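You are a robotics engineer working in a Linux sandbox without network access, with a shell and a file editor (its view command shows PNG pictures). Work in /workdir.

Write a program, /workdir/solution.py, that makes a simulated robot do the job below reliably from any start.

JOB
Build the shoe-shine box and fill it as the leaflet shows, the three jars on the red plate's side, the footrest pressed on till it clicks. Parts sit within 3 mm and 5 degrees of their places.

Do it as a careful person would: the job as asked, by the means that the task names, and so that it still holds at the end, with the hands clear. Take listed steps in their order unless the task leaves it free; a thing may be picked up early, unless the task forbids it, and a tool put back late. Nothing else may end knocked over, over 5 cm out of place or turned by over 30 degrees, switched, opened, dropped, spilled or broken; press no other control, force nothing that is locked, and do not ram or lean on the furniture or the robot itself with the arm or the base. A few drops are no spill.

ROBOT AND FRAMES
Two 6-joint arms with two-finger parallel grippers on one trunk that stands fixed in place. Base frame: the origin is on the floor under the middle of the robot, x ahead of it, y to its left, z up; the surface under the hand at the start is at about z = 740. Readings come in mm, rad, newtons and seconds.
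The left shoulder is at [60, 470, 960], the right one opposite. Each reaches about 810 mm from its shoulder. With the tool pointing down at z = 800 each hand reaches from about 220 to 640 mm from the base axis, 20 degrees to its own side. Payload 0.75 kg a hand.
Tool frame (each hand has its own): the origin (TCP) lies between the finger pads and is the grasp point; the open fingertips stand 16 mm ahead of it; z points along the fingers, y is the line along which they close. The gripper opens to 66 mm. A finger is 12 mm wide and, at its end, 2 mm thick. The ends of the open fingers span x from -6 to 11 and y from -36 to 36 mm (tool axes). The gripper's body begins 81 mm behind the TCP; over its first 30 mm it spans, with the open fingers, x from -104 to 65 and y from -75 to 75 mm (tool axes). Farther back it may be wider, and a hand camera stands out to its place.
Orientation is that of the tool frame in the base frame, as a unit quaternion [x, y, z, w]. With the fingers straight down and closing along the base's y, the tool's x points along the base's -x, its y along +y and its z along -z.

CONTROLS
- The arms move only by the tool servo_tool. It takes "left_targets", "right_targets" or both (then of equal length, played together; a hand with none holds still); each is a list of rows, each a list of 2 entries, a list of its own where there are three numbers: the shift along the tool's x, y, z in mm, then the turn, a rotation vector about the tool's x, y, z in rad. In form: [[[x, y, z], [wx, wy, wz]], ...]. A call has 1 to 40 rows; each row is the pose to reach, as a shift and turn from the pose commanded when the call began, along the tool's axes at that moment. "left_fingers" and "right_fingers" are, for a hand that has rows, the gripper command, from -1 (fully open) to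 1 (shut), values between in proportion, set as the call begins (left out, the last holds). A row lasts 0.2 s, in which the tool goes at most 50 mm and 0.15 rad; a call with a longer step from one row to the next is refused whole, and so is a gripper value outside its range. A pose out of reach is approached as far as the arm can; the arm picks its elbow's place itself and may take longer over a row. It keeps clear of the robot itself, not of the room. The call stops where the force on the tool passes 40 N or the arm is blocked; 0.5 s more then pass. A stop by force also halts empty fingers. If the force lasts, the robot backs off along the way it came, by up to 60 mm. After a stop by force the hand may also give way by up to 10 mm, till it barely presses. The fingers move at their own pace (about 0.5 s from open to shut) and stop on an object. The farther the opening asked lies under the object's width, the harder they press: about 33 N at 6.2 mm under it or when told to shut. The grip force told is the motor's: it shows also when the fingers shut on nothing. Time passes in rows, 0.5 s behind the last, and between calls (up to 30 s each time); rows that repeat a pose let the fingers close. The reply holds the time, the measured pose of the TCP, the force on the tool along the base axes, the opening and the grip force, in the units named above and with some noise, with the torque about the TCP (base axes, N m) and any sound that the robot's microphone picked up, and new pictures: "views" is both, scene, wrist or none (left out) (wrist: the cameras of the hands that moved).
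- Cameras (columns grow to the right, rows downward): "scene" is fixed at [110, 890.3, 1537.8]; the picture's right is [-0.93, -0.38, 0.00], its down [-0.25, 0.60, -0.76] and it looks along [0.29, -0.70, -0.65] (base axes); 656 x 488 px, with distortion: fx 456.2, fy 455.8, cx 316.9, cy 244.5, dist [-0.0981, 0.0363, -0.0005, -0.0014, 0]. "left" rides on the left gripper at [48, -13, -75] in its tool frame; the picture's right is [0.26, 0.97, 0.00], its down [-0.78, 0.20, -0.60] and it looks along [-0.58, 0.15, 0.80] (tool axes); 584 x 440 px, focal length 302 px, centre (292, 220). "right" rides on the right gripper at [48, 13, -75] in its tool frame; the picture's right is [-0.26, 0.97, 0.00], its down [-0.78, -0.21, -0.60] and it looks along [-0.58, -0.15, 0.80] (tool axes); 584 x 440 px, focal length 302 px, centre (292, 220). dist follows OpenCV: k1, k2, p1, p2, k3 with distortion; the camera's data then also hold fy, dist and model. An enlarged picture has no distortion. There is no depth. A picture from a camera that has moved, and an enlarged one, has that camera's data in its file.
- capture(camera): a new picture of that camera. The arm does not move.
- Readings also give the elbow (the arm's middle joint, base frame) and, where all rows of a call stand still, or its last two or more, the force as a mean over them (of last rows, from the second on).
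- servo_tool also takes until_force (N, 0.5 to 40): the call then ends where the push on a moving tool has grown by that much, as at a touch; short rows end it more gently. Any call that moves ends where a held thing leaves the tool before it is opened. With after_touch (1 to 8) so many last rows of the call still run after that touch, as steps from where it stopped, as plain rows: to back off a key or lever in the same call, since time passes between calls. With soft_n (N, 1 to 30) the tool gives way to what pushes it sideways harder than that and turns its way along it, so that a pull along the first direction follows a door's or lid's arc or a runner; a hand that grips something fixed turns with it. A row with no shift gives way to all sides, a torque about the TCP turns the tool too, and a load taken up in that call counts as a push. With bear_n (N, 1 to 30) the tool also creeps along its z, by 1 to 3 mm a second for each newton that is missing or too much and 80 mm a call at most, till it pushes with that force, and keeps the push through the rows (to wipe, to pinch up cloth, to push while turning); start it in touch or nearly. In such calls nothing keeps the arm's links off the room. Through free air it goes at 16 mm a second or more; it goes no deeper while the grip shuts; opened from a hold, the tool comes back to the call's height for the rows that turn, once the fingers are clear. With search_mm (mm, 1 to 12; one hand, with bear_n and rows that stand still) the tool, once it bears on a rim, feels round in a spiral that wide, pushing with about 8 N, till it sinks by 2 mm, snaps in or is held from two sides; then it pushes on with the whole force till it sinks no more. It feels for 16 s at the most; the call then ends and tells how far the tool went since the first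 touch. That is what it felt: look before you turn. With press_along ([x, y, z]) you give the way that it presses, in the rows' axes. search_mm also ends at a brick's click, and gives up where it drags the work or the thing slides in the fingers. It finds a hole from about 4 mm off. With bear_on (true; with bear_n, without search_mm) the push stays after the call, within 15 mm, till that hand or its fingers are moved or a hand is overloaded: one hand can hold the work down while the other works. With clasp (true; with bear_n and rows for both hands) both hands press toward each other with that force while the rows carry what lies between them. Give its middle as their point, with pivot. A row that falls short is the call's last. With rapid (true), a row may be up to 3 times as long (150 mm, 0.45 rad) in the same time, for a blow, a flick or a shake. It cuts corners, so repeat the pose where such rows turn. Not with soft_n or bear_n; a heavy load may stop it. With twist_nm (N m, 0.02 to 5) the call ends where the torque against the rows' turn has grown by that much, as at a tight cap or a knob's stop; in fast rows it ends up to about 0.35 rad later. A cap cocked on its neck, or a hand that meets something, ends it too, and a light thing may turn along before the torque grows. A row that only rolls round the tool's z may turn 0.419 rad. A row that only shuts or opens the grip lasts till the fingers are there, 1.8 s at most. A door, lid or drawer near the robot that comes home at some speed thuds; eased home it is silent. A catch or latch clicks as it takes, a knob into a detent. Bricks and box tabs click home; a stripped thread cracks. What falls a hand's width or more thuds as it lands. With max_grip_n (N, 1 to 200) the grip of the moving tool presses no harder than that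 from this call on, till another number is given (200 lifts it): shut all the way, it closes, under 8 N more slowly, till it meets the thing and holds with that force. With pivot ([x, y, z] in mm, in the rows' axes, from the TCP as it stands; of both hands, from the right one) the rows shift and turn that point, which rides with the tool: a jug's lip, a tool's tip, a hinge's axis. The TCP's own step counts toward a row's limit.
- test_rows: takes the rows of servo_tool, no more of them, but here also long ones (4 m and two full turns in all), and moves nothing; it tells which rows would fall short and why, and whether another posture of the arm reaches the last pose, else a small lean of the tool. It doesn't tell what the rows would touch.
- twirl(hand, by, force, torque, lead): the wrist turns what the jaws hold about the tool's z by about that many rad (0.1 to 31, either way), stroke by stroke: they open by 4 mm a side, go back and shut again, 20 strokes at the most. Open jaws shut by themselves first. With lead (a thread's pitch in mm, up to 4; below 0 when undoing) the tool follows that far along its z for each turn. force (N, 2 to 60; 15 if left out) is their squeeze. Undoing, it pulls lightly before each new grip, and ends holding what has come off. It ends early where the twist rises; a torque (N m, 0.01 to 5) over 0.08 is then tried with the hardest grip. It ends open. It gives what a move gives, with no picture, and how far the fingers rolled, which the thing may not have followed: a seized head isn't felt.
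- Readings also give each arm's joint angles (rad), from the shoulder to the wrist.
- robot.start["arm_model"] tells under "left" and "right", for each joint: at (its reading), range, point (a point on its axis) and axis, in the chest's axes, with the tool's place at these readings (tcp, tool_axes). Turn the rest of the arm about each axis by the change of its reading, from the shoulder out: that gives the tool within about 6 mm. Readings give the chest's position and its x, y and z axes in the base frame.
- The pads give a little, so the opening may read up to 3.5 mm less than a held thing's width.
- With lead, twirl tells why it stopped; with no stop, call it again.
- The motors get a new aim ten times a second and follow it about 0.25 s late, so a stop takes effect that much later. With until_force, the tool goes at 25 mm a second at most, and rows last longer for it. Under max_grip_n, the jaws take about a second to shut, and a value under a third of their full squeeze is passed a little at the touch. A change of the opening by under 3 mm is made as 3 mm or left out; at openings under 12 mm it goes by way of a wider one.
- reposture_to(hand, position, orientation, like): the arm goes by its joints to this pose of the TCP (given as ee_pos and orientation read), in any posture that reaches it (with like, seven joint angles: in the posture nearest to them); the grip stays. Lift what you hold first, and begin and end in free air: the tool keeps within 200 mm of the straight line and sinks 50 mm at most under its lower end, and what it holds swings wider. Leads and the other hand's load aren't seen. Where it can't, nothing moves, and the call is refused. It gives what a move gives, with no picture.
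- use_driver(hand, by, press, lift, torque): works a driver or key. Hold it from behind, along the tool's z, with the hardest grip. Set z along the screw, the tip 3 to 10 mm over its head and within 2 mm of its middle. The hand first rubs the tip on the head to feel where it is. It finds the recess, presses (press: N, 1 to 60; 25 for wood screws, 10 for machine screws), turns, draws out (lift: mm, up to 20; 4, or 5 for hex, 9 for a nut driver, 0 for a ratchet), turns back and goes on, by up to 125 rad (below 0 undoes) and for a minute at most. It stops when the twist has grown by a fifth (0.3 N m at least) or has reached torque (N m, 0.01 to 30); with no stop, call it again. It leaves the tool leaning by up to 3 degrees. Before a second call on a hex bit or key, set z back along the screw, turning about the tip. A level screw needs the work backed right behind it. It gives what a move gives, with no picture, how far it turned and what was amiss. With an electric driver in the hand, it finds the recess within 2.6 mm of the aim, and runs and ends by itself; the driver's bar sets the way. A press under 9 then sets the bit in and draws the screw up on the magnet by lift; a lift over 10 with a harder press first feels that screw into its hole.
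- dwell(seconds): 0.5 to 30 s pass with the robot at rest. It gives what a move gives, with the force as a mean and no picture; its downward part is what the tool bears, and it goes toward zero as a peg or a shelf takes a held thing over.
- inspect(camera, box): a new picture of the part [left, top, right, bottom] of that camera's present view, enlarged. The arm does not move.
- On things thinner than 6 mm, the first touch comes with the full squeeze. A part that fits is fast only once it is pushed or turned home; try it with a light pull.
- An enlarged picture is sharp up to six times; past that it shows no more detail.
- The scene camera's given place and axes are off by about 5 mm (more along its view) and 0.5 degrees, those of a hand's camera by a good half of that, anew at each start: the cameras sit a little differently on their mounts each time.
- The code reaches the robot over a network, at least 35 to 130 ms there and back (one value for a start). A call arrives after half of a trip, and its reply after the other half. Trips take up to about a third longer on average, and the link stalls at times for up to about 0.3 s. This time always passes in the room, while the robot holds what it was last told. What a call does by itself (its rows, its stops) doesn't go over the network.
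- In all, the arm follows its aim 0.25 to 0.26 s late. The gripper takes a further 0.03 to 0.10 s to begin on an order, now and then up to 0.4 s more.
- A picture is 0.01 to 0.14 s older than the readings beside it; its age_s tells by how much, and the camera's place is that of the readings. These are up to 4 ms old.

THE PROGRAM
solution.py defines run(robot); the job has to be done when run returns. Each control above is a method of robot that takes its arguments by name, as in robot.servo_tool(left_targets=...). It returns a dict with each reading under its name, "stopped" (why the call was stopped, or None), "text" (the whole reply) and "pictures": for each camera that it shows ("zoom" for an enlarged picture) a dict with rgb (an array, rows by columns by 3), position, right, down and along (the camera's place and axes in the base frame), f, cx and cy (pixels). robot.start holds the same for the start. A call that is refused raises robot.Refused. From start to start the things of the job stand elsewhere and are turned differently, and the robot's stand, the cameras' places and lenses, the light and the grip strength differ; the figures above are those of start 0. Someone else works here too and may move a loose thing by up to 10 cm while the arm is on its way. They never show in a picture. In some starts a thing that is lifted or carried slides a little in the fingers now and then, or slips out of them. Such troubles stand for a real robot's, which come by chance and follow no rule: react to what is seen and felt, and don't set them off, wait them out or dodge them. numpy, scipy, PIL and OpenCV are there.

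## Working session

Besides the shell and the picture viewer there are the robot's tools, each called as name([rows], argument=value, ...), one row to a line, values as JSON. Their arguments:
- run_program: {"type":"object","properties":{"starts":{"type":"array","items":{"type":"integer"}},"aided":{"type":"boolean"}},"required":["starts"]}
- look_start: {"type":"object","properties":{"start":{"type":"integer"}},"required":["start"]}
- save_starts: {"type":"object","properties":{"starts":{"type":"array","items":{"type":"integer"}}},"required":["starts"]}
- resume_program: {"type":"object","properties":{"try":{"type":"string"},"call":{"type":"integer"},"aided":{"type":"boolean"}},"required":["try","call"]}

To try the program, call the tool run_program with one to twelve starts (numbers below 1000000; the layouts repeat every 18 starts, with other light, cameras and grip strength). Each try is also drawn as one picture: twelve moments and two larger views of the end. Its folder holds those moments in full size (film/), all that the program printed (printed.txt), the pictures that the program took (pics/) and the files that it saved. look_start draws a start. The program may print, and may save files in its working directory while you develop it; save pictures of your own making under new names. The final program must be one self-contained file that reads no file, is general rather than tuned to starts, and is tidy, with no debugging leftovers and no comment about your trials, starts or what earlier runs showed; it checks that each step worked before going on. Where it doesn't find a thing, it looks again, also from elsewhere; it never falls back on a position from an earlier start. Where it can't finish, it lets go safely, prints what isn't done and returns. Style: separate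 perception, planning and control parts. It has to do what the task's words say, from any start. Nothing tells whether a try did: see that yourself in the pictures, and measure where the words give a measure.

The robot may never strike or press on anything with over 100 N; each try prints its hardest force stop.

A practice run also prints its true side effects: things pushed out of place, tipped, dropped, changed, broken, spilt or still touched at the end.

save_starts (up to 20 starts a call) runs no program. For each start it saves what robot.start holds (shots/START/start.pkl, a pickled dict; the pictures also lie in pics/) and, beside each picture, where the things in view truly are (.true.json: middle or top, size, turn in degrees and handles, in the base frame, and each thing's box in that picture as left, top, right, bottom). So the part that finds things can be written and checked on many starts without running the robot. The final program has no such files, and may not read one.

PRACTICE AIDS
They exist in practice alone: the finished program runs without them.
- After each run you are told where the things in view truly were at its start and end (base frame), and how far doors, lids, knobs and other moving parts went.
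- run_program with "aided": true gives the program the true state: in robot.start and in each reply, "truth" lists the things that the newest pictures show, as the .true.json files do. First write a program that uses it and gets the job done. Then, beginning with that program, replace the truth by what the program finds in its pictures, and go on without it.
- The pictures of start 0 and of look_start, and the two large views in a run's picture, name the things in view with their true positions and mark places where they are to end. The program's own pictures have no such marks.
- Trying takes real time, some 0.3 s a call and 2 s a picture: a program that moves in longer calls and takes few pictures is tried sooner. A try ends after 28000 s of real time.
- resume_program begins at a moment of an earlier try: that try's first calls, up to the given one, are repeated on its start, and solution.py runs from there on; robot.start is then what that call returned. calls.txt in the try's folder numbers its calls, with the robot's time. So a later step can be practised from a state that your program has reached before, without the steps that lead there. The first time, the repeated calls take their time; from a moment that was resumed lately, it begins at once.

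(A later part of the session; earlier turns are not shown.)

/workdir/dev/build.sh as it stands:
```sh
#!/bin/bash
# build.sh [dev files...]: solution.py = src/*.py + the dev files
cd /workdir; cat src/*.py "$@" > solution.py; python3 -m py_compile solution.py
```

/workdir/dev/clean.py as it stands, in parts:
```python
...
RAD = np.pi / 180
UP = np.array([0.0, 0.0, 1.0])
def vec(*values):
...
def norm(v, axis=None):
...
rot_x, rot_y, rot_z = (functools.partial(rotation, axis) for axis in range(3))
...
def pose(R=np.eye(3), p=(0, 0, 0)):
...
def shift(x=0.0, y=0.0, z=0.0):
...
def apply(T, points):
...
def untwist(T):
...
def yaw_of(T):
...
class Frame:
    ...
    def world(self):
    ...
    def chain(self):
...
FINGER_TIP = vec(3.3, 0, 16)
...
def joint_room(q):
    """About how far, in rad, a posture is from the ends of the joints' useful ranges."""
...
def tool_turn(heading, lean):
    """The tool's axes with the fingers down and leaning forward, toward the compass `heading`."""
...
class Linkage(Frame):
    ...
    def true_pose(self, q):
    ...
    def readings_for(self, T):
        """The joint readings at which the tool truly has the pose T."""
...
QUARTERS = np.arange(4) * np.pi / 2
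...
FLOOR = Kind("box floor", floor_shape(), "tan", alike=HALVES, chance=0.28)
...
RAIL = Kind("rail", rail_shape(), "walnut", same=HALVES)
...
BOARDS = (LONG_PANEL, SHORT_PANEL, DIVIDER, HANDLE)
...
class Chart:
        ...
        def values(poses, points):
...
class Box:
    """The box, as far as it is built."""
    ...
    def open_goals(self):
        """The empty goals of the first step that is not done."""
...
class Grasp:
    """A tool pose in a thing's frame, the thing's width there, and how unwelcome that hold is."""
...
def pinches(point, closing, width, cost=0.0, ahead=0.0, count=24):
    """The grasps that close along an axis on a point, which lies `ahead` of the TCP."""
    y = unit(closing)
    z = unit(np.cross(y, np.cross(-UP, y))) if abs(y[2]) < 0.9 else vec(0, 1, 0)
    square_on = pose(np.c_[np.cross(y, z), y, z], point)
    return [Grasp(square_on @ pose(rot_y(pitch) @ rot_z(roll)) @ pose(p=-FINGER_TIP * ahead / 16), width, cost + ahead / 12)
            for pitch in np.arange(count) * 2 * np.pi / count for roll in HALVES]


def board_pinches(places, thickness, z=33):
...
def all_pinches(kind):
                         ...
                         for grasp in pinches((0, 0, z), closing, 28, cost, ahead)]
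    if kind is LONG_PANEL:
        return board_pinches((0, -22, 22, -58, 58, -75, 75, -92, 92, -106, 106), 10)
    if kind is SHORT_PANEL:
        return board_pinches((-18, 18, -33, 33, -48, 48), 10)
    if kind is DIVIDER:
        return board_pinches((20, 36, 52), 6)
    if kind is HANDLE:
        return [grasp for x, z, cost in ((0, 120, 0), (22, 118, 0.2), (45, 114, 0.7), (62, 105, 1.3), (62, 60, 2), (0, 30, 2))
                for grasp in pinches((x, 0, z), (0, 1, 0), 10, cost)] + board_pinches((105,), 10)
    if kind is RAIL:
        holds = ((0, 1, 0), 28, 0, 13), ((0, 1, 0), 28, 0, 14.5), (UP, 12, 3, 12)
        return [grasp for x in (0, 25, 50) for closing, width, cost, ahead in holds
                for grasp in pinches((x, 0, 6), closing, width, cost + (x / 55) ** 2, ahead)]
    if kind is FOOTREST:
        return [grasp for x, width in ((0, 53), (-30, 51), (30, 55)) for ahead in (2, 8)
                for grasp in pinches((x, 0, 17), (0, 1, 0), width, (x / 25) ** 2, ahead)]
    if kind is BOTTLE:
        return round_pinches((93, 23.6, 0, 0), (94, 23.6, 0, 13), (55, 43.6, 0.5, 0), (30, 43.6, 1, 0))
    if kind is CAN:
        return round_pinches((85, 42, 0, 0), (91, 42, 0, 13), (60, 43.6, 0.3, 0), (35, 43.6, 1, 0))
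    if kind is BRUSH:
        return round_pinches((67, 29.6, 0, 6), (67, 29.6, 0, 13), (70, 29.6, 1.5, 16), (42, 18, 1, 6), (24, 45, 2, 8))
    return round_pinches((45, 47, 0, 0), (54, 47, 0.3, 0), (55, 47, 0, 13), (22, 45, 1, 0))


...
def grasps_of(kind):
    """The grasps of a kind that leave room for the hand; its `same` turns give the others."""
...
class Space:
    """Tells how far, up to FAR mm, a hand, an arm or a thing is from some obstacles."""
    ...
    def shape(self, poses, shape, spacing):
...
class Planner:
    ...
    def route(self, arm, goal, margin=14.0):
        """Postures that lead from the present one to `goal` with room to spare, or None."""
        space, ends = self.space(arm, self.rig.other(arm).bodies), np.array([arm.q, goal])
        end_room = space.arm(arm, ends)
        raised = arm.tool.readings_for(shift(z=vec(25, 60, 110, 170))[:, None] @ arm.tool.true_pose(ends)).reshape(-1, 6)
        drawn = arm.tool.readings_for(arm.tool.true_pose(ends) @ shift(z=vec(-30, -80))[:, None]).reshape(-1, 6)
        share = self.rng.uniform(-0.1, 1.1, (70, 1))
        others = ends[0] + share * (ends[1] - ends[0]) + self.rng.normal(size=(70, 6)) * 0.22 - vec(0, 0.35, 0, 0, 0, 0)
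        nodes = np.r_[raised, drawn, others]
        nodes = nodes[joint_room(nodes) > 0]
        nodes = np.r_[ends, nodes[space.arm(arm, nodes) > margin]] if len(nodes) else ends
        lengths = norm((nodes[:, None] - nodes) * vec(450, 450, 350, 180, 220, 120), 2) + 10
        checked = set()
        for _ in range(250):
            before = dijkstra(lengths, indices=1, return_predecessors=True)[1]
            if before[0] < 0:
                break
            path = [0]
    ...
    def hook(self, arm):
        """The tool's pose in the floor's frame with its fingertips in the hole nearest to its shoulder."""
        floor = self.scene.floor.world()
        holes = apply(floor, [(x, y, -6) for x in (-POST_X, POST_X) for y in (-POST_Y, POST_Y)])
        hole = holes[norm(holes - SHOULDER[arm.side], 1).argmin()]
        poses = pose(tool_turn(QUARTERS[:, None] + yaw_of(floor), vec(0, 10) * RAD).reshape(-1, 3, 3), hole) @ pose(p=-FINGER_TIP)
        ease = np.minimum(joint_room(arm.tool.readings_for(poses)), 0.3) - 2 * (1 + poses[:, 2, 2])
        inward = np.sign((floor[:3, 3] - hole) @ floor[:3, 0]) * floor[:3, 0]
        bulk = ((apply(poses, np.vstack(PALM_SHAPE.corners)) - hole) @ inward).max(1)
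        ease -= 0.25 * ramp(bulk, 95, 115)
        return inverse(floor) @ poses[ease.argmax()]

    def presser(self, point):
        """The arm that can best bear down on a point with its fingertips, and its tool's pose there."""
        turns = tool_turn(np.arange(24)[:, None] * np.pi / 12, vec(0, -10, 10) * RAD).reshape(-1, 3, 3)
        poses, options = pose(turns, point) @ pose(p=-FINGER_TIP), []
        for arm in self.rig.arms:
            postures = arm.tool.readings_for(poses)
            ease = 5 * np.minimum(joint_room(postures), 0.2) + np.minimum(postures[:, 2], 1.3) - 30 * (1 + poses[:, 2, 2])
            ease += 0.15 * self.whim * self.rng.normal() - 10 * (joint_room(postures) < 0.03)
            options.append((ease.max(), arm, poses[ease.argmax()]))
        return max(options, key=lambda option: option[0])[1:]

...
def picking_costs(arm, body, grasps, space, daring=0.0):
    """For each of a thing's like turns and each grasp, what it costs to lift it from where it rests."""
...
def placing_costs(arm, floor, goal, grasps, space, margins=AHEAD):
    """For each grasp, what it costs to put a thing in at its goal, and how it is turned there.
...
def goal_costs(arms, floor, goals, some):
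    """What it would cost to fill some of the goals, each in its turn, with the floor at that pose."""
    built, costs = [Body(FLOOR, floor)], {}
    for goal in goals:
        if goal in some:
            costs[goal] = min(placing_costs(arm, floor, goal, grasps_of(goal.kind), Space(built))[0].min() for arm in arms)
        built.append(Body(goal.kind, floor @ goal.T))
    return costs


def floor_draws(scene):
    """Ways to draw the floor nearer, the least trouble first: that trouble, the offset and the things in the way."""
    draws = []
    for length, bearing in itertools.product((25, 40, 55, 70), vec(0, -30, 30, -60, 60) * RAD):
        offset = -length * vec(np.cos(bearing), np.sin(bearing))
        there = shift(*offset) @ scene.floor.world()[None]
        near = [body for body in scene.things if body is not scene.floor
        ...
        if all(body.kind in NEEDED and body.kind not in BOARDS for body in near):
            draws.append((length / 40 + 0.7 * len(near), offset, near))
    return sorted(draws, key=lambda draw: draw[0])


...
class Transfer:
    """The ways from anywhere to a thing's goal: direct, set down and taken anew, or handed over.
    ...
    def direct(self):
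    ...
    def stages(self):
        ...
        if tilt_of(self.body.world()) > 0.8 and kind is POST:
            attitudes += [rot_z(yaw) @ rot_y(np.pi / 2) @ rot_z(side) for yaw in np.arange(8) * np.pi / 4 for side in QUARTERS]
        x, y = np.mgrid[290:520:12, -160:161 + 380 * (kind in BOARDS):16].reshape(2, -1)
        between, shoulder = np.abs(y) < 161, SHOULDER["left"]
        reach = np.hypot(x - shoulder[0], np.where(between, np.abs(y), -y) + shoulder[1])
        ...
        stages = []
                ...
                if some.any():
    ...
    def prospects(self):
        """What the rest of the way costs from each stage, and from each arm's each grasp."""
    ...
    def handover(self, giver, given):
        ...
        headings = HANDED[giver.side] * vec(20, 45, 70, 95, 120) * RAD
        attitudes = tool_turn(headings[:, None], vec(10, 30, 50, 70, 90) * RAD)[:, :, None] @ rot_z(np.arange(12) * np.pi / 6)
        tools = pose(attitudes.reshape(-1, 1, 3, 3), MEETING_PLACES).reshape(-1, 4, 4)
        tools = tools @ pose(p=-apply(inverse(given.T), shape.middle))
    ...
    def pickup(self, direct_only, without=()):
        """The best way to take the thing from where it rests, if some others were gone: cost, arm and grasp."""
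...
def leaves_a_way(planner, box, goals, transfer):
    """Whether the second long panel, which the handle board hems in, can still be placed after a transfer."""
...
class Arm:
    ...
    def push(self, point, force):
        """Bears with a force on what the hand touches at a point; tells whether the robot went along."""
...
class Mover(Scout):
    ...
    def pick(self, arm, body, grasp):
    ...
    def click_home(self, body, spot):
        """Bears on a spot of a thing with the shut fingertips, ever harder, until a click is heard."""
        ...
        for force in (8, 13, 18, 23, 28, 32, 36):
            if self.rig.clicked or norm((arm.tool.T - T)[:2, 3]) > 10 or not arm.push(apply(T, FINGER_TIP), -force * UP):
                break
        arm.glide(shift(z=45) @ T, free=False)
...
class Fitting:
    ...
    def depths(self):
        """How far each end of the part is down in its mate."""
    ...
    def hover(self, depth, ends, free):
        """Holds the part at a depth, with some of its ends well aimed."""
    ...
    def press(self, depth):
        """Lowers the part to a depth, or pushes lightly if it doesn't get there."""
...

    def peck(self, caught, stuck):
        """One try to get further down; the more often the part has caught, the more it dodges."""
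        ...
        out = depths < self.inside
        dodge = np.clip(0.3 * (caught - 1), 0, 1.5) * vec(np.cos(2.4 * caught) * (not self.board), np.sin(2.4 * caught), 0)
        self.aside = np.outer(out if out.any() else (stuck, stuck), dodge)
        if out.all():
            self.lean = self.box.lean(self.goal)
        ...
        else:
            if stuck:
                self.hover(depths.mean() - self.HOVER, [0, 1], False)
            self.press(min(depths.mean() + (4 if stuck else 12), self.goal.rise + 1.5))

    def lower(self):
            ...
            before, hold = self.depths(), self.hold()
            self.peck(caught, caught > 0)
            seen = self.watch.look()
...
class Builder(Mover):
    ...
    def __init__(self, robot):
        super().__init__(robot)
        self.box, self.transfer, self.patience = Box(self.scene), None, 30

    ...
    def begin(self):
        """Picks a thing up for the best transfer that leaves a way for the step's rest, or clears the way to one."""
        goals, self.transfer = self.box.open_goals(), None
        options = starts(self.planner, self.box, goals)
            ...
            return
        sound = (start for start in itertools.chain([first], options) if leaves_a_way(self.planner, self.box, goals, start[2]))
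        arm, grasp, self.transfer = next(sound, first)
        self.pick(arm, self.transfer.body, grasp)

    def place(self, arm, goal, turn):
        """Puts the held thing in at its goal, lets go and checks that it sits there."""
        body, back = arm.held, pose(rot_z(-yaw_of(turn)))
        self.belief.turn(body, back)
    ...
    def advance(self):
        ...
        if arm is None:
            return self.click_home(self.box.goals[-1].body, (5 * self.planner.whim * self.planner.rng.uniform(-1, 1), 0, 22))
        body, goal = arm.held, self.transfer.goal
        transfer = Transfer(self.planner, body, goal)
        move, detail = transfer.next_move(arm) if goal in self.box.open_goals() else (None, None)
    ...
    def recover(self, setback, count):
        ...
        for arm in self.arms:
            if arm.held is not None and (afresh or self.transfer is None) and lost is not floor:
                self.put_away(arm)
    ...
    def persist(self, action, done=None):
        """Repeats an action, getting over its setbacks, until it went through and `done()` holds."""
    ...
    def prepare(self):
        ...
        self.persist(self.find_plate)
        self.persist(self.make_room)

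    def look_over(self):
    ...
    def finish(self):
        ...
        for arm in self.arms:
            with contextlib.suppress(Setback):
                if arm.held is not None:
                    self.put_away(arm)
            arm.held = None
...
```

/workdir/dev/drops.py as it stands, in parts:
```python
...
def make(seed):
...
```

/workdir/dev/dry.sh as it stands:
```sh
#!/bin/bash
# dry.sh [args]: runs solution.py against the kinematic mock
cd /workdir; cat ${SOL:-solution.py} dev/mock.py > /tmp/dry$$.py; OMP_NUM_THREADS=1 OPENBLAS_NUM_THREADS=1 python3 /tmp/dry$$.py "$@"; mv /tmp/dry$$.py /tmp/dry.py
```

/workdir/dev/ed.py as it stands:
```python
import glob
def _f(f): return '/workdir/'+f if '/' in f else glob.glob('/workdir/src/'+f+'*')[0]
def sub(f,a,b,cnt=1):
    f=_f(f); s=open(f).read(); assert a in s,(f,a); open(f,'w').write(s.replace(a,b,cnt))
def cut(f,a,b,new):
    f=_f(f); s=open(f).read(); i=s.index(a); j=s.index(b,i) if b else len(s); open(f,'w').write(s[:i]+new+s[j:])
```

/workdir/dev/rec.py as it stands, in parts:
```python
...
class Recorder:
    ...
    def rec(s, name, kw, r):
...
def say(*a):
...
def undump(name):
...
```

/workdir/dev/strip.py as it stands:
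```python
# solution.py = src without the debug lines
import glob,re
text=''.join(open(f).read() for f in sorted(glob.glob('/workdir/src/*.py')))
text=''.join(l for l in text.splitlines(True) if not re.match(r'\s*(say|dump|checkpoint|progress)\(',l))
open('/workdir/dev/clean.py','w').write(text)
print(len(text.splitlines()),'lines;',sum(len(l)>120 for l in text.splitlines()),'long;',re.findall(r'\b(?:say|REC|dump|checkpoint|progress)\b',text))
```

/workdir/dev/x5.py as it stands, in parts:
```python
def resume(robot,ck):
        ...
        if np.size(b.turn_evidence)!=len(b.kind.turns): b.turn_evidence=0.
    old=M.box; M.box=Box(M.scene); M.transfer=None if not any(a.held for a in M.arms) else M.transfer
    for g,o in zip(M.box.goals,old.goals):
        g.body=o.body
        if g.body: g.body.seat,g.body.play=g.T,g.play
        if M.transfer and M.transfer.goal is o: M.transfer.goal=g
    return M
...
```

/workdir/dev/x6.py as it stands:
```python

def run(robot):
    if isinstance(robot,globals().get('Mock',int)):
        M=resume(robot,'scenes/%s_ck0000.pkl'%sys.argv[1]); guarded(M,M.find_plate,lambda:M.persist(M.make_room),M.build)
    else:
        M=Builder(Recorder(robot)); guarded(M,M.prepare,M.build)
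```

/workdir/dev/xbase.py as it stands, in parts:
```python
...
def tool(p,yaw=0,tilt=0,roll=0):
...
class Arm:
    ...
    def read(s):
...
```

```bash
cd /workdir && cat dev/off.py; ls runs/036_start82 | head -20; grep -h "drag" runs/03*/say.txt | cut -c1-200; cat > /tmp/t82.py <<'EOF'
exec(open('/workdir/dev/off.py').read())
M=undump(sorted(glob.glob('/workdir/runs/036_start82/ck*.pkl'))[0])
arms,floor=M.arms,M.scene.floor.world(); goals=M.box.goals
print(untwist(floor))
costs=goal_costs(arms,floor,goals,goals); print({(g.kind.name,i):round(c,1) for i,(g,c) in enumerate(costs.items()) if c>2.2})
hard=[g for g in goals if costs[g]>2.2]
for length in (25,40,45,55,70):
  for b in (0,-30,30,-60,60):
    off=-length*vec(np.cos(b*RAD),np.sin(b*RAD)); there=shift(*off)@floor[None]
    near=[body.kind.name for body in M.scene.things if body is not M.scene.floor and Space([body],()).shape(there,FLOOR.shape,8)[0]<(27 if body.kind in (RAIL,*BOARDS) else 12)]
    c=goal_costs(arms,shift(*off)@floor,goals,hard)
    print(length,b,near,[round(float(x),1) for x in c.values()],flush=True)
EOF
dev/build.sh dev/rec.py dev/x5.py dev/x6.py; timeout 550 python3 /tmp/t82.py
```

```text
# offline helpers on top of the real code
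import glob,json,pickle,sys,time
exec(compile(''.join(open(f).read() for f in sorted(glob.glob('/workdir/src/*.py'))),'/tmp/all.py','exec'))
open('/tmp/all.py','w').write(''.join(open(f).read() for f in sorted(glob.glob('/workdir/src/*.py'))))
np.set_printoptions(suppress=True,linewidth=200,precision=2)
def load(run,start=None):
    d=glob.glob(f'/workdir/runs/{run:03d}_*'+('' if start is None else f't{start}'))[0]; out={}; last=None
    for l in open(d+'/log.jsonl'):
        e=json.loads(l); e['dir']=d
        if 'left_ee_pos' in e['r']: last=e['r']
        e['state']=last; out[e['n']]=e
    return out
def data(e):
    cam=list(e['r']['pics'])[0]; p=dict(e['r']['pics'][cam]); p['rgb']=cv2.imread(f"{e['dir']}/p{e['n']:04d}_{cam}.png")[:,:,::-1]; return p
def draw(pic,bodies,blockers,k=1,text='',gain=1.3):
    im=(255*(pic.smooth.clip(0,255)/255.)**(1/gain)).astype(np.uint8)[:,:,::-1].copy()
    if k!=1: im=cv2.resize(im,None,fx=k,fy=k,interpolation=cv2.INTER_CUBIC)
    for b in bodies:
        E=Edges(pic,b,b.world(),blockers)
        if not len(E): continue
        o,c=E.nearest(2)
        for u,t,a,w in zip(E.pixels,E.along,o,c):
            p,q=[tuple((((u+s*1.2*t+.5)*k-.5)*16).round().astype(int)) for s in(-1,1)]
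            cv2.line(im,p,q,(0,255,255) if abs(a)<1 and w>.3 else (255,0,255),1,cv2.LINE_8,4)
    cv2.putText(im,text,(3,14),0,0.5,(255,255,255)); return im
def sheet(ims,cols=3,name='a'):
    h=max(i.shape[0] for i in ims); w=max(i.shape[1] for i in ims); W=np.zeros((h*((len(ims)+cols-1)//cols),w*cols,3),np.uint8)
    for k,i in enumerate(ims): W[h*(k//cols):h*(k//cols)+i.shape[0],w*(k%cols):w*(k%cols)+i.shape[1]]=i
    cv2.imwrite(f'/workdir/dev/v/{name}.png',W)
def truth(start):
    seen={}
    for c in ['scene','left','right']:
        for t in json.load(open(f'/workdir/shots/{start%18}/pics/000_{c}.true.json'))['things']: seen[(t['name'],tuple(t['centre']))]=t
    return list(seen.values())
class Fake:
    Refused=Exception
    def __init__(s,r): s.start=r
exec(open('/workdir/dev/rec.py').read().split('def checkpoint')[0])
def cases(pattern,kinds=None):
    for d in sorted(glob.glob('/workdir/runs/'+pattern)):
        if not os.path.exists(d+'/cases.pkl'): continue
        f=open(d+'/cases.pkl','rb'); L={}
        for l in open(d+'/log.jsonl'):
            if '"pics": {"' in l: e=json.loads(l); e['dir']=d; L[e['n']]=e
        while 1:
            try: c=pickle.load(f)
            except EOFError: break
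            if c['n'] in L and c['me']>=0 and (kinds is None or any(k in c['kind'] for k in kinds)): c['e']=L[c['n']]; c['id']='%s:%d'%(d.split('start')[-1],c['n']); c['zoom']=c['e']['call']=='inspect'; yield c
def setup(c):
    K={v.name:v for v in globals().values() if isinstance(v,Kind)}; cam=Camera(c['cam'],None); cam.grey=c['grey']
    pic=Picture(data(c['e']),cam,[Body(eval(k),T) for k,T in c['screens']]); pic.grey=c['grey']; things=[Body(K[k],T) for k,T,_ in c['things']]
    for b,t in zip(things,c['things']):
        if t[2]: b.attach(things[0])
    return pic,things[c['me']],things
def crop(pic,m,k=330,text='',marks=True):
    px=np.vstack([e.pixels for e in m.edges]); c=(px.min(0)+px.max(0))/2; s=k/(np.ptp(px,axis=0).max()*1.25+10); A=np.array([[s,0,k/2-s*c[0]],[0,s,k/2-s*c[1]]])
    im=cv2.warpAffine((255*(pic.smooth.clip(0,255)/255.)**.65).astype(np.uint8)[:,:,::-1],A,(k,k),flags=cv2.INTER_CUBIC)
    for u,t,w in zip(px,np.vstack([e.along for e in m.edges]),m.fits if marks else []):
        p,q=[tuple(((A@np.r_[u+g*1.5/s*t,1])*16).round().astype(int)) for g in(-1,1)]; cv2.line(im,p,q,(0,255,255) if w>.3 else (255,0,255),1,cv2.LINE_8,4)
    cv2.putText(im,text,(3,14),0,.45,(255,255,255)); return im
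calls.txt
cases.pkl
ck0051.pkl
ck0084.pkl
ck0120.pkl
ck0155.pkl
ck0217.pkl
ck0307.pkl
ck0408.pkl
ck0449.pkl
ck0523.pkl
ck0571.pkl
ck0641.pkl
ck0696.pkl
ck0729.pkl
ck0763.pkl
ck0788.pkl
ck0813.pkl
ck0843.pkl
ck0900.pkl
[82] drag [array([-13.88,  26.01,  -0.27]), array([-12.74,  24.02,   2.42])] [array([  7.1, -11.4,  -4.8]), array([-11. ,  -7.6,   6.2])]
[108] drag [array([-24.81,  12.79,  -1.67]), array([-22.83,  12.73,  -2.06])] [array([  9. , -15.9,  -3.9]), array([ 8.4, 14. , -2.2])]
[110] drag [array([-25.74,  13.39,  -1.08]), array([-24.05,  13.6 ,  -1.96])] [array([  7.7, -14.1,  -4.8]), array([ 9.9, 14.4, -3.8])]
[97] drag [array([-35.8 ,  20.98,   1.99]), array([-36.44,  19.84,   1.5 ])] [array([ 6.3, -8.8,  4.5]), array([-4.9, -9.2,  0.4])]
[109] drag [array([-26.8 ,  14.26,  -0.39]), array([-25.2 ,  13.85,  -1.53])] [array([  9.5, -15.7,  -6.1]), array([ 6. , 13.2, -4. ])]
[152] drag [array([-26.06,  14.22,  -2.21]), array([-24.9 ,  14.55,  -1.89])] [array([  9.2, -14.1,  -1.3]), array([11.4, 16.2, -2.2])]
[121] drag [array([-36.71,  22.22,   1.  ]), array([-36.11,  20.6 ,  -0.33])] [array([ 8.7, -8.3, -0.9]), array([ 9.1,  9.2, -1.4])]
[496.6   -6.36 759.85   0.     0.    -1.53]
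{('long panel', 5): np.float64(6.7), ('brush', 16): np.float64(inf)}
25 0 ['corner post'] [3.0, inf]
25 -30 ['divider', 'corner post'] [2.7, inf]
25 30 ['corner post'] [3.3, inf]
25 -60 ['divider'] [3.0, inf]
25 60 [] [3.9, inf]
40 0 ['corner post'] [2.4, 5.8]
40 -30 ['divider', 'corner post'] [2.1, 4.4]
40 30 ['corner post'] [2.4, 6.0]
40 -60 ['divider'] [2.3, 5.4]
40 60 ['corner post', 'corner post'] [2.6, 6.0]
45 0 ['corner post', 'corner post'] [2.2, 4.9]
45 -30 ['divider', 'corner post'] [1.8, 4.2]
45 30 ['corner post'] [2.2, 4.9]
45 -60 ['divider', 'corner post'] [2.2, 4.5]
45 60 ['corner post', 'corner post'] [2.4, 5.8]
55 0 ['rail', 'corner post', 'corner post'] [1.9, 4.2]
55 -30 ['divider', 'corner post'] [1.4, 3.8]
55 30 ['corner post', 'corner post'] [1.6, 4.2]
55 -60 ['divider', 'divider', 'corner post'] [1.6, 4.1]
55 60 ['corner post', 'corner post'] [1.9, 4.4]
70 0 ['rail', 'corner post', 'corner post'] [1.4, 3.8]
70 -30 ['divider', 'rail', 'corner post', 'corner post'] [1.0, 3.0]
70 30 ['rail', 'corner post', 'corner post', 'corner post'] [1.1, 2.3]
70 -60 ['divider', 'divider', 'corner post'] [1.2, 3.7]
70 60 ['corner post', 'corner post'] [1.3, 2.4]
```

```bash
cd /workdir; grep -v "=> ok" /tmp/d0 | tail -40; echo ----; grep -v "=> ok" /tmp/d1 | tail -40; wc -l /tmp/d0 /tmp/d1; ps aux | grep drops | head -3
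```

```text
4 6_start77 can roll 90 at [624.  36.] z+0 => shove ok 65s
13 6_start83 bottle roll 90 at [ 669. -117.] z+0 => aside can 23s
22 6_start81 short panel roll -90 at [445.  49.] z+20 => daring 46s
30 4_start60 long panel roll 90 at [391. 107.] z+20 => daring 58s
35 5_start69 short panel roll -90 at [457. 108.] z+20 => shove ok 35s
41 6_start76 footrest roll 50 at [ 327. -261.] z+0 => DEAD 52s
57 4_start59 brown jar roll 89 at [583. -84.] z+0 => aside bottle 25s
64 6_start72 can roll 90 at [616. -38.] z+0 => shove ok 67s
72 6_start86 brush roll 100 at [ 815. -453.] z+0 => shove ok 43s
75 6_start76 long panel roll 90 at [454.  36.] z+20 => shove ok 30s
79 4_start60 can roll 90 at [594.  52.] z+0 => shove ok 67s
82 6_start77 footrest roll 180 at [ 311. -142.] z+0 => DEAD 28s
91 6_start81 long panel roll 90 at [418. 101.] z+20 => shove ok 31s
93 6_start88 footrest roll 50 at [ 312. -163.] z+0 => DEAD 38s
108 4_start56 bottle roll 90 at [659.  -9.] z+0 => DEAD 54s
111 _start120 corner post roll 90 at [676. -65.] z+0 => DEAD 70s
----
1006 6_start72 short panel roll 90 at [447. 260.] z+0 => DEAD 21s
1019 5_start69 long panel roll 90 at [387.  30.] z+20 => shove ok 28s
1024 6_start83 corner post roll 90 at [627. -99.] z+0 => shove ok 84s
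1028 6_start73 bottle roll 90 at [671.  71.] z+0 => DEAD 73s
1029 6_start73 bottle roll 90 at [647.  38.] z+0 => DEAD 105s
1034 6_start75 footrest roll 50 at [ 328. -251.] z+0 => DEAD 32s
1035 6_start86 footrest roll 90 at [ 404. -296.] z+1 => DEAD 25s
1048 6_start77 black jar roll 89 at [ 761. -219.] z+0 => shove ok 46s
1060 4_start59 footrest roll 50 at [ 298. -175.] z+0 => DEAD 29s
1063 5_start84 footrest roll 90 at [ 340. -217.] z+0 => DEAD 31s
1064 6_start82 long panel roll 90 at [430.  33.] z+20 => shove ok 28s
1065 6_start86 footrest roll 50 at [ 368. -380.] z+0 => DEAD 30s
1078 6_start85 corner post roll 90 at [ 677. -245.] z+0 => shove ok 60s
1085 6_start73 bottle roll 90 at [633. 133.] z+0 => shove ok 79s
1096 6_start73 footrest roll 180 at [ 345. -221.] z+0 => DEAD 40s
1100 _start120 corner post roll 0 at [695. -30.] z+0 => DEAD 29s
1105 6_start88 brown jar roll 0 at [520.  14.] z+20 => daring 59s
  114 /tmp/d0
  108 /tmp/d1
  222 total
agent    16119  0.0  0.0   4320  2652 ?        S    11:41   0:00 grep drops
```

```bash
cd /workdir && cat > /tmp/e1.py <<'EOF'
exec(open('/workdir/dev/ed.py').read())
sub('i_','''    for length, bearing in itertools.product((25, 40, 55, 70), vec(0, -30, 30, -60, 60) * RAD):''','''    for length, bearing in itertools.product((25, 44, 65), vec(0, -30, 30, -60, 60) * RAD):''')
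sub('i_','''draws.append((length / 40 + 0.7 * len(near), offset, near))''','''draws.append((length / 40 + 4 * (length > 50) + 0.7 * len(near), offset, near))''')
# long lines
sub('g_','''    return [Grasp(square_on @ pose(rot_y(pitch) @ rot_z(roll)) @ pose(p=-FINGER_TIP * ahead / 16), width, cost + ahead / 12)
''','''    back = pose(p=-FINGER_TIP * ahead / 16)
    return [Grasp(square_on @ pose(rot_y(pitch) @ rot_z(roll)) @ back, width, cost + ahead / 12)
''')
sub('g_','''        return [grasp for x, z, cost in ((0, 120, 0), (22, 118, 0.2), (45, 114, 0.7), (62, 105, 1.3), (62, 60, 2), (0, 30, 2))
                for grasp in pinches((x, 0, z), (0, 1, 0), 10, cost)] + board_pinches((105,), 10)
''','''        holds = (0, 120, 0), (22, 118, 0.2), (45, 114, 0.7), (62, 105, 1.3), (62, 60, 2), (0, 30, 2)
        return [grasp for x, z, cost in holds
                for grasp in pinches((x, 0, z), (0, 1, 0), 10, cost)] + board_pinches((105,), 10)
''')
sub('g_','''        return [grasp for x, width in ((0, 53), (-30, 51), (30, 55)) for ahead in (2, 8)
                for grasp in pinches((x, 0, 17), (0, 1, 0), width, (x / 25) ** 2, ahead)]
''','''        by_faces = [grasp for x in (-45, 45) for grasp in pinches((x, 0, 11.4), UP, 22.8, 4, 8)]
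        return by_faces + [grasp for x, width in ((0, 53), (-30, 51), (30, 55)) for ahead in (2, 8)
                           for grasp in pinches((x, 0, 17), (0, 1, 0), width, (x / 25) ** 2, ahead)]
''')
sub('h_','''        raised = arm.tool.readings_for(shift(z=vec(25, 60, 110, 170))[:, None] @ arm.tool.true_pose(ends)).reshape(-1, 6)
        drawn = arm.tool.readings_for(arm.tool.true_pose(ends) @ shift(z=vec(-30, -80))[:, None]).reshape(-1, 6)
        share = self.rng.uniform(-0.1, 1.1, (70, 1))
        others = ends[0] + share * (ends[1] - ends[0]) + self.rng.normal(size=(70, 6)) * 0.22 - vec(0, 0.35, 0, 0, 0, 0)
        nodes = np.r_[raised, drawn, others]
''','''        poses = arm.tool.true_pose(ends)
        raised = arm.tool.readings_for(shift(z=vec(25, 60, 110, 170))[:, None] @ poses).reshape(-1, 6)
        drawn = arm.tool.readings_for(poses @ shift(z=vec(-30, -80))[:, None]).reshape(-1, 6)
        between = ends[0] + self.rng.uniform(-0.1, 1.1, (70, 1)) * (ends[1] - ends[0])
        nodes = np.r_[raised, drawn, between + self.rng.normal(size=(70, 6)) * 0.22 - vec(0, 0.35, 0, 0, 0, 0)]
''')
sub('h_','''        poses = pose(tool_turn(QUARTERS[:, None] + yaw_of(floor), vec(0, 10) * RAD).reshape(-1, 3, 3), hole) @ pose(p=-FINGER_TIP)
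''','''        turns = tool_turn(QUARTERS[:, None] + yaw_of(floor), vec(0, 10) * RAD).reshape(-1, 3, 3)
        poses = pose(turns, hole) @ pose(p=-FINGER_TIP)
''')
sub('h_','''            ease = 5 * np.minimum(joint_room(postures), 0.2) + np.minimum(postures[:, 2], 1.3) - 30 * (1 + poses[:, 2, 2])
            ease += 0.15 * self.whim * self.rng.normal() - 10 * (joint_room(postures) < 0.03)
''','''            room = joint_room(postures)
            ease = 5 * np.minimum(room, 0.2) + np.minimum(postures[:, 2], 1.3) - 30 * (1 + poses[:, 2, 2])
            ease += 0.15 * self.whim * self.rng.normal() - 10 * (room < 0.03)
''')
sub('i_','''            costs[goal] = min(placing_costs(arm, floor, goal, grasps_of(goal.kind), Space(built))[0].min() for arm in arms)
''','''            grasps, space = grasps_of(goal.kind), Space(built)
            costs[goal] = min(placing_costs(arm, floor, goal, grasps, space)[0].min() for arm in arms)
''')
sub('i_','''            attitudes += [rot_z(yaw) @ rot_y(np.pi / 2) @ rot_z(side) for yaw in np.arange(8) * np.pi / 4 for side in QUARTERS]
''','''            attitudes += [rot_z(yaw) @ rot_y(np.pi / 2) @ rot_z(side)
                          for yaw in np.arange(8) * np.pi / 4 for side in QUARTERS]
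''')
sub('i_','''        attitudes = tool_turn(headings[:, None], vec(10, 30, 50, 70, 90) * RAD)[:, :, None] @ rot_z(np.arange(12) * np.pi / 6)
''','''        rolls = rot_z(np.arange(12) * np.pi / 6)
        attitudes = tool_turn(headings[:, None], vec(10, 30, 50, 70, 90) * RAD)[:, :, None] @ rolls
''')
sub('k_','''            if self.rig.clicked or norm((arm.tool.T - T)[:2, 3]) > 10 or not arm.push(apply(T, FINGER_TIP), -force * UP):
''','''            astray = norm((arm.tool.T - T)[:2, 3]) > 10
            if self.rig.clicked or astray or not arm.push(apply(T, FINGER_TIP), -force * UP):
''')
sub('l_','''        dodge = np.clip(0.3 * (caught - 1), 0, 1.5) * vec(np.cos(2.4 * caught) * (not self.board), np.sin(2.4 * caught), 0)
        self.aside = np.outer(out if out.any() else (stuck, stuck), dodge)
''','''        way = vec(np.cos(2.4 * caught) * (not self.board), np.sin(2.4 * caught), 0)
        self.aside = np.outer(out if out.any() else (caught > 0,) * 2, np.clip(0.3 * (caught - 1), 0, 1.5) * way)
''')
sub('l_','def peck(self, caught, stuck):','def peck(self, caught):')
sub('l_','''            if stuck:
                self.hover(depths.mean() - self.HOVER, [0, 1], False)
            self.press(min(depths.mean() + (4 if stuck else 12), self.goal.rise + 1.5))''','''            if caught:
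                self.hover(depths.mean() - self.HOVER, [0, 1], False)
            self.press(min(depths.mean() + (4 if caught else 12), self.goal.rise + 1.5))''')
sub('l_','self.peck(caught, caught > 0)','self.peck(caught)')
sub('m_','''        self.box, self.transfer, self.patience = Box(self.scene), None, 30''','''        self.box, self.goal, self.patience = Box(self.scene), None, 30''')
sub('m_','goals, self.transfer = self.box.open_goals(), None','goals, self.goal = self.box.open_goals(), None')
sub('m_','''        sound = (start for start in itertools.chain([first], options) if leaves_a_way(self.planner, self.box, goals, start[2]))
        arm, grasp, self.transfer = next(sound, first)
        say('pick', self.transfer.body.kind.name, arm.side, untwist(grasp.T))
        self.pick(arm, self.transfer.body, grasp)
''','''        sound = (start for start in itertools.chain([first], options)
                 if leaves_a_way(self.planner, self.box, goals, start[2]))
        arm, grasp, transfer = next(sound, first)
        say('pick', transfer.body.kind.name, arm.side, untwist(grasp.T))
        self.goal = transfer.goal
        self.pick(arm, transfer.body, grasp)
''')
sub('m_','''            return self.click_home(self.box.goals[-1].body, (5 * self.planner.whim * self.planner.rng.uniform(-1, 1), 0, 22))
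        body, goal = arm.held, self.transfer.goal
''','''            along = 5 * self.planner.whim * self.planner.rng.uniform(-1, 1)
            return self.click_home(self.box.goals[-1].body, (along, 0, 22))
        body, goal = arm.held, self.goal
''')
sub('m_','(afresh or self.transfer is None)','(afresh or self.goal is None)')
sub('m_','''        self.persist(self.make_room)
''','''        with contextlib.suppress(Setback):
            self.persist(self.make_room)
''')
sub('dev/x5.py','''    old=M.box; M.box=Box(M.scene); M.transfer=None if not any(a.held for a in M.arms) else M.transfer
''','''    old=M.box; M.box=Box(M.scene); M.goal=None if not any(a.held for a in M.arms) else M.__dict__.get('goal') or M.transfer.goal
''')
sub('dev/x5.py','''        if M.transfer and M.transfer.goal is o: M.transfer.goal=g''','''        if M.goal is o: M.goal=g''')
EOF
python3 /tmp/e1.py && python3 dev/strip.py && awk 'length>120 {print FILENAME": "FNR": "length}' dev/clean.py; grep -n "transfer" dev/rec.py dev/mock.py | head
dev/build.sh dev/rec.py dev/x5.py dev/x6.py
(dev/dry.sh 14 > /tmp/out_14 2>&1 &)
cat > /tmp/f1.py <<'EOF'
exec(open('/workdir/dev/drops.py').read().split("if __name__")[0])
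seeds=[int(s) for s in sys.argv[1:]]; sys.argv=sys.argv[:1]
for seed in seeds:
    M,body,goals,text=make(seed); t=time.time(); M.planner.whim=M.planner.daring=0
    tr=Transfer(M.planner,body,goals[0]); sp=Space(tr.others)
    pk={a.side:np.isfinite(picking_costs(a,body,tr.grasps,sp)).sum() for a in M.arms}
    print(seed,text,'picks',pk,'direct',{a.side:np.isfinite(c).sum() for a,c in tr.direct.items()},'onward',{a.side:np.isfinite(c).sum() for a,c in tr.prospects[1].items()},'cost %.1f'%tr.pickup(False)[0],'%.0fs'%(time.time()-t),flush=True)
EOF
OMP_NUM_THREADS=1 timeout 500 python3 /tmp/f1.py 41 82 93 1034 1035 1060 1063 1065 1096
```

```text
3283 lines; 0 long; []
dev/rec.py:51:    g = M.transfer.goal if M.transfer else None
dev/mock.py:29:                    if getattr(s.M, 'transfer', None):
dev/mock.py:30:                        L = inverse(s.M.transfer.goal.T) @ L
41 6_start76 footrest roll 50 at [ 327. -261.] z+0 picks {'left': np.int64(0), 'right': np.int64(3)} direct {'left': np.int64(40), 'right': np.int64(36)} onward {'left': np.int64(70), 'right': np.int64(82)} cost 18.8 6s
82 6_start77 footrest roll 180 at [ 311. -142.] z+0 picks {'left': np.int64(0), 'right': np.int64(0)} direct {'left': np.int64(64), 'right': np.int64(8)} onward {'left': np.int64(86), 'right': np.int64(76)} cost inf 4s
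93 6_start88 footrest roll 50 at [ 312. -163.] z+0 picks {'left': np.int64(0), 'right': np.int64(9)} direct {'left': np.int64(52), 'right': np.int64(16)} onward {'left': np.int64(84), 'right': np.int64(78)} cost 18.4 5s
1034 6_start75 footrest roll 50 at [ 328. -251.] z+0 picks {'left': np.int64(0), 'right': np.int64(7)} direct {'left': np.int64(60), 'right': np.int64(23)} onward {'left': np.int64(85), 'right': np.int64(79)} cost 18.4 5s
1035 6_start86 footrest roll 90 at [ 404. -296.] z+1 picks {'left': np.int64(0), 'right': np.int64(22)} direct {'left': np.int64(40), 'right': np.int64(24)} onward {'left': np.int64(60), 'right': np.int64(66)} cost 18.7 5s
1060 4_start59 footrest roll 50 at [ 298. -175.] z+0 picks {'left': np.int64(0), 'right': np.int64(13)} direct {'left': np.int64(64), 'right': np.int64(8)} onward {'left': np.int64(86), 'right': np.int64(76)} cost 18.4 4s
1063 5_start84 footrest roll 90 at [ 340. -217.] z+0 picks {'left': np.int64(3), 'right': np.int64(26)} direct {'left': np.int64(76), 'right': np.int64(14)} onward {'left': np.int64(78), 'right': np.int64(78)} cost 16.9 4s
1065 6_start86 footrest roll 50 at [ 368. -380.] z+0 picks {'left': np.int64(0), 'right': np.int64(8)} direct {'left': np.int64(40), 'right': np.int64(24)} onward {'left': np.int64(60), 'right': np.int64(66)} cost 18.9 5s
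1096 6_start73 footrest roll 180 at [ 345. -221.] z+0 picks {'left': np.int64(0), 'right': np.int64(0)} direct {'left': np.int64(48), 'right': np.int64(14)} onward {'left': np.int64(84), 'right': np.int64(78)} cost inf 4s
```

```bash
cd /workdir && cat > /tmp/e2.py <<'EOF'
exec(open('/workdir/dev/ed.py').read())
sub('g_','''        by_faces = [grasp for x in (-45, 45) for grasp in pinches((x, 0, 11.4), UP, 22.8, 4, 8)]
        return by_faces + [grasp for x, width in ((0, 53), (-30, 51), (30, 55)) for ahead in (2, 8)
                           for grasp in pinches((x, 0, 17), (0, 1, 0), width, (x / 25) ** 2, ahead)]
''','''        holds = (11.4, UP, 22.8, 8), (6, (0, 1, 0), 32.2, 13)
        if_fallen = [grasp for x in (-45, 45) for z, closing, width, ahead in holds
                     for grasp in pinches((x, 0, z), closing, width, 4, ahead)]
        return if_fallen + [grasp for x, width in ((0, 53), (-30, 51), (30, 55)) for ahead in (2, 8)
                            for grasp in pinches((x, 0, 17), (0, 1, 0), width, (x / 25) ** 2, ahead)]
''')
sub('dev/rec.py','g = M.transfer.goal if M.transfer else None','g = M.goal')
sub('dev/mock.py',"getattr(s.M, 'transfer', None)","getattr(s.M, 'goal', None)")
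sub('dev/mock.py',"s.M.transfer.goal.T","s.M.goal.T")
EOF
python3 /tmp/e2.py; sed -n 40,62p dev/rec.py; pkill -f /tmp/dry; cat /tmp/out_14 | tail -5; dev/build.sh dev/rec.py dev/x5.py dev/x6.py
(dev/dry.sh 14 > /tmp/out_14 2>&1 &)
OMP_NUM_THREADS=1 timeout 500 python3 /tmp/f1.py 82 1096 41
```

```text
        def persistent_id(s, o): return d.get(id(o))
    with open(name, 'wb') as f: P(f).dump(obj)
def undump(name):
    class U(pickle.Unpickler):
        def persistent_load(s, k): return eval(k, globals())
    return U(open(name, 'rb')).load()
def checkpoint(obj, what=''):
    dump(obj, 'ck%04d.pkl' % REC.n); say('CHECKPOINT', what, 't=%.0f' % REC.t)
LAST = int(os.environ.get('LAST', 99))
class Enough(BaseException): pass
def progress(M):
    g = M.goal
    checkpoint(M, (g.kind.name + str((untwist(inverse(g.T) @ g.body.T) / spread(1, 1, 1, 1, 1, 1)).round(1)) if g and g.body else '?') + ' cpu %.0f' % time.process_time())
    if sum(g.body is not None for g in M.box.goals) >= LAST: raise Enough
_see = Scene.see
def _logged_see(self, body, picture, slack=None, starts=(), least=0.0):
    if not isinstance(picture.camera.parent, type(None)):
        with open('cases.pkl', 'ab') as f: pickle.dump(dict(n=REC.n, kind=body.kind.name, me=self.things.index(body) if body in self.things else -1, cam=picture.camera.world(), grey=picture.grey, doubt=self.belief.doubt(body, picture.camera), slack=slack, held=body.parent is not None and body.parent is not self.floor, things=[(b.kind.name, b.world(), b.parent is self.floor) for b in self.things], screens=[(_named()[id(b.kind)], b.world()) for b in picture.screens]), f)
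    T0 = body.world().copy(); sd = np.sqrt(np.diag(self.belief.doubt(body, picture.camera))); got = []
    _M = Match.__init__
    def spy(m, *a, **k): _M(m, *a, **k); got.append(m)
    Match.__init__ = spy
    try: m = _see(self, body, picture, slack, starts, least)
82 6_start77 footrest roll 180 at [ 311. -142.] z+0 picks {'left': np.int64(1), 'right': np.int64(18)} direct {'left': np.int64(64), 'right': np.int64(8)} onward {'left': np.int64(86), 'right': np.int64(76)} cost 17.3 4s
1096 6_start73 footrest roll 180 at [ 345. -221.] z+0 picks {'left': np.int64(2), 'right': np.int64(21)} direct {'left': np.int64(48), 'right': np.int64(14)} onward {'left': np.int64(84), 'right': np.int64(78)} cost 17.3 4s
41 6_start76 footrest roll 50 at [ 327. -261.] z+0 picks {'left': np.int64(0), 'right': np.int64(3)} direct {'left': np.int64(40), 'right': np.int64(36)} onward {'left': np.int64(70), 'right': np.int64(82)} cost 18.8 5s
```

```bash
cd /workdir && for i in $(seq 1 55); do pgrep -f /tmp/dry >/dev/null || break; sleep 10; done; tail -5 /tmp/out_14 | cut -c1-300; python3 dev/sum.py /tmp/mock_14/say.txt | cut -c1-1200
```

```text
[890] footrest [-0.2 -0.   2.6 -0.2 -0.   2.5] [0. 0. 0.] hand [-11.6  -0.   14.   -0.  135.    0. ]
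[894] left True 2.3 mm 1.0 deg
[894] CHECKPOINT footrest[ 1.3  0.8  0.4  0.3 -0.7  0.2] cpu 324 t=1269
[904] final [('corne', '0.1/0.0'), ('corne', '0.1/0.1'), ('corne', '0.1/0.2'), ('corne', '0.1/0.1'), ('long ', '0.4/0.1'), ('long ', '0.6/0.2'), ('short', '0.2/0.0'), ('short', '0.1/0.0'), ('divid', '0.2/0.1'), ('divid', '0.5/0.2'), ('handl', '0.4/0.1'), ('rail', '0.2/0.0'), ('rail', '0.5/0.1'), ('b

mock_14  move [-21.65 12.5 ] 1 cp:R. cp:R. cp:R+S cp:L. cp:R+S cp:L. lp:L. lp:L+S lp:L. sp:L. sp:L+S sp:R. d:L. d:L. hb:L. r:R. r:L. bj:R. wj:R. <693 NOTE aside can> bj:R. b:R+S b:L. b:R+S b:L. c:R. f:R. 324s [894]
```

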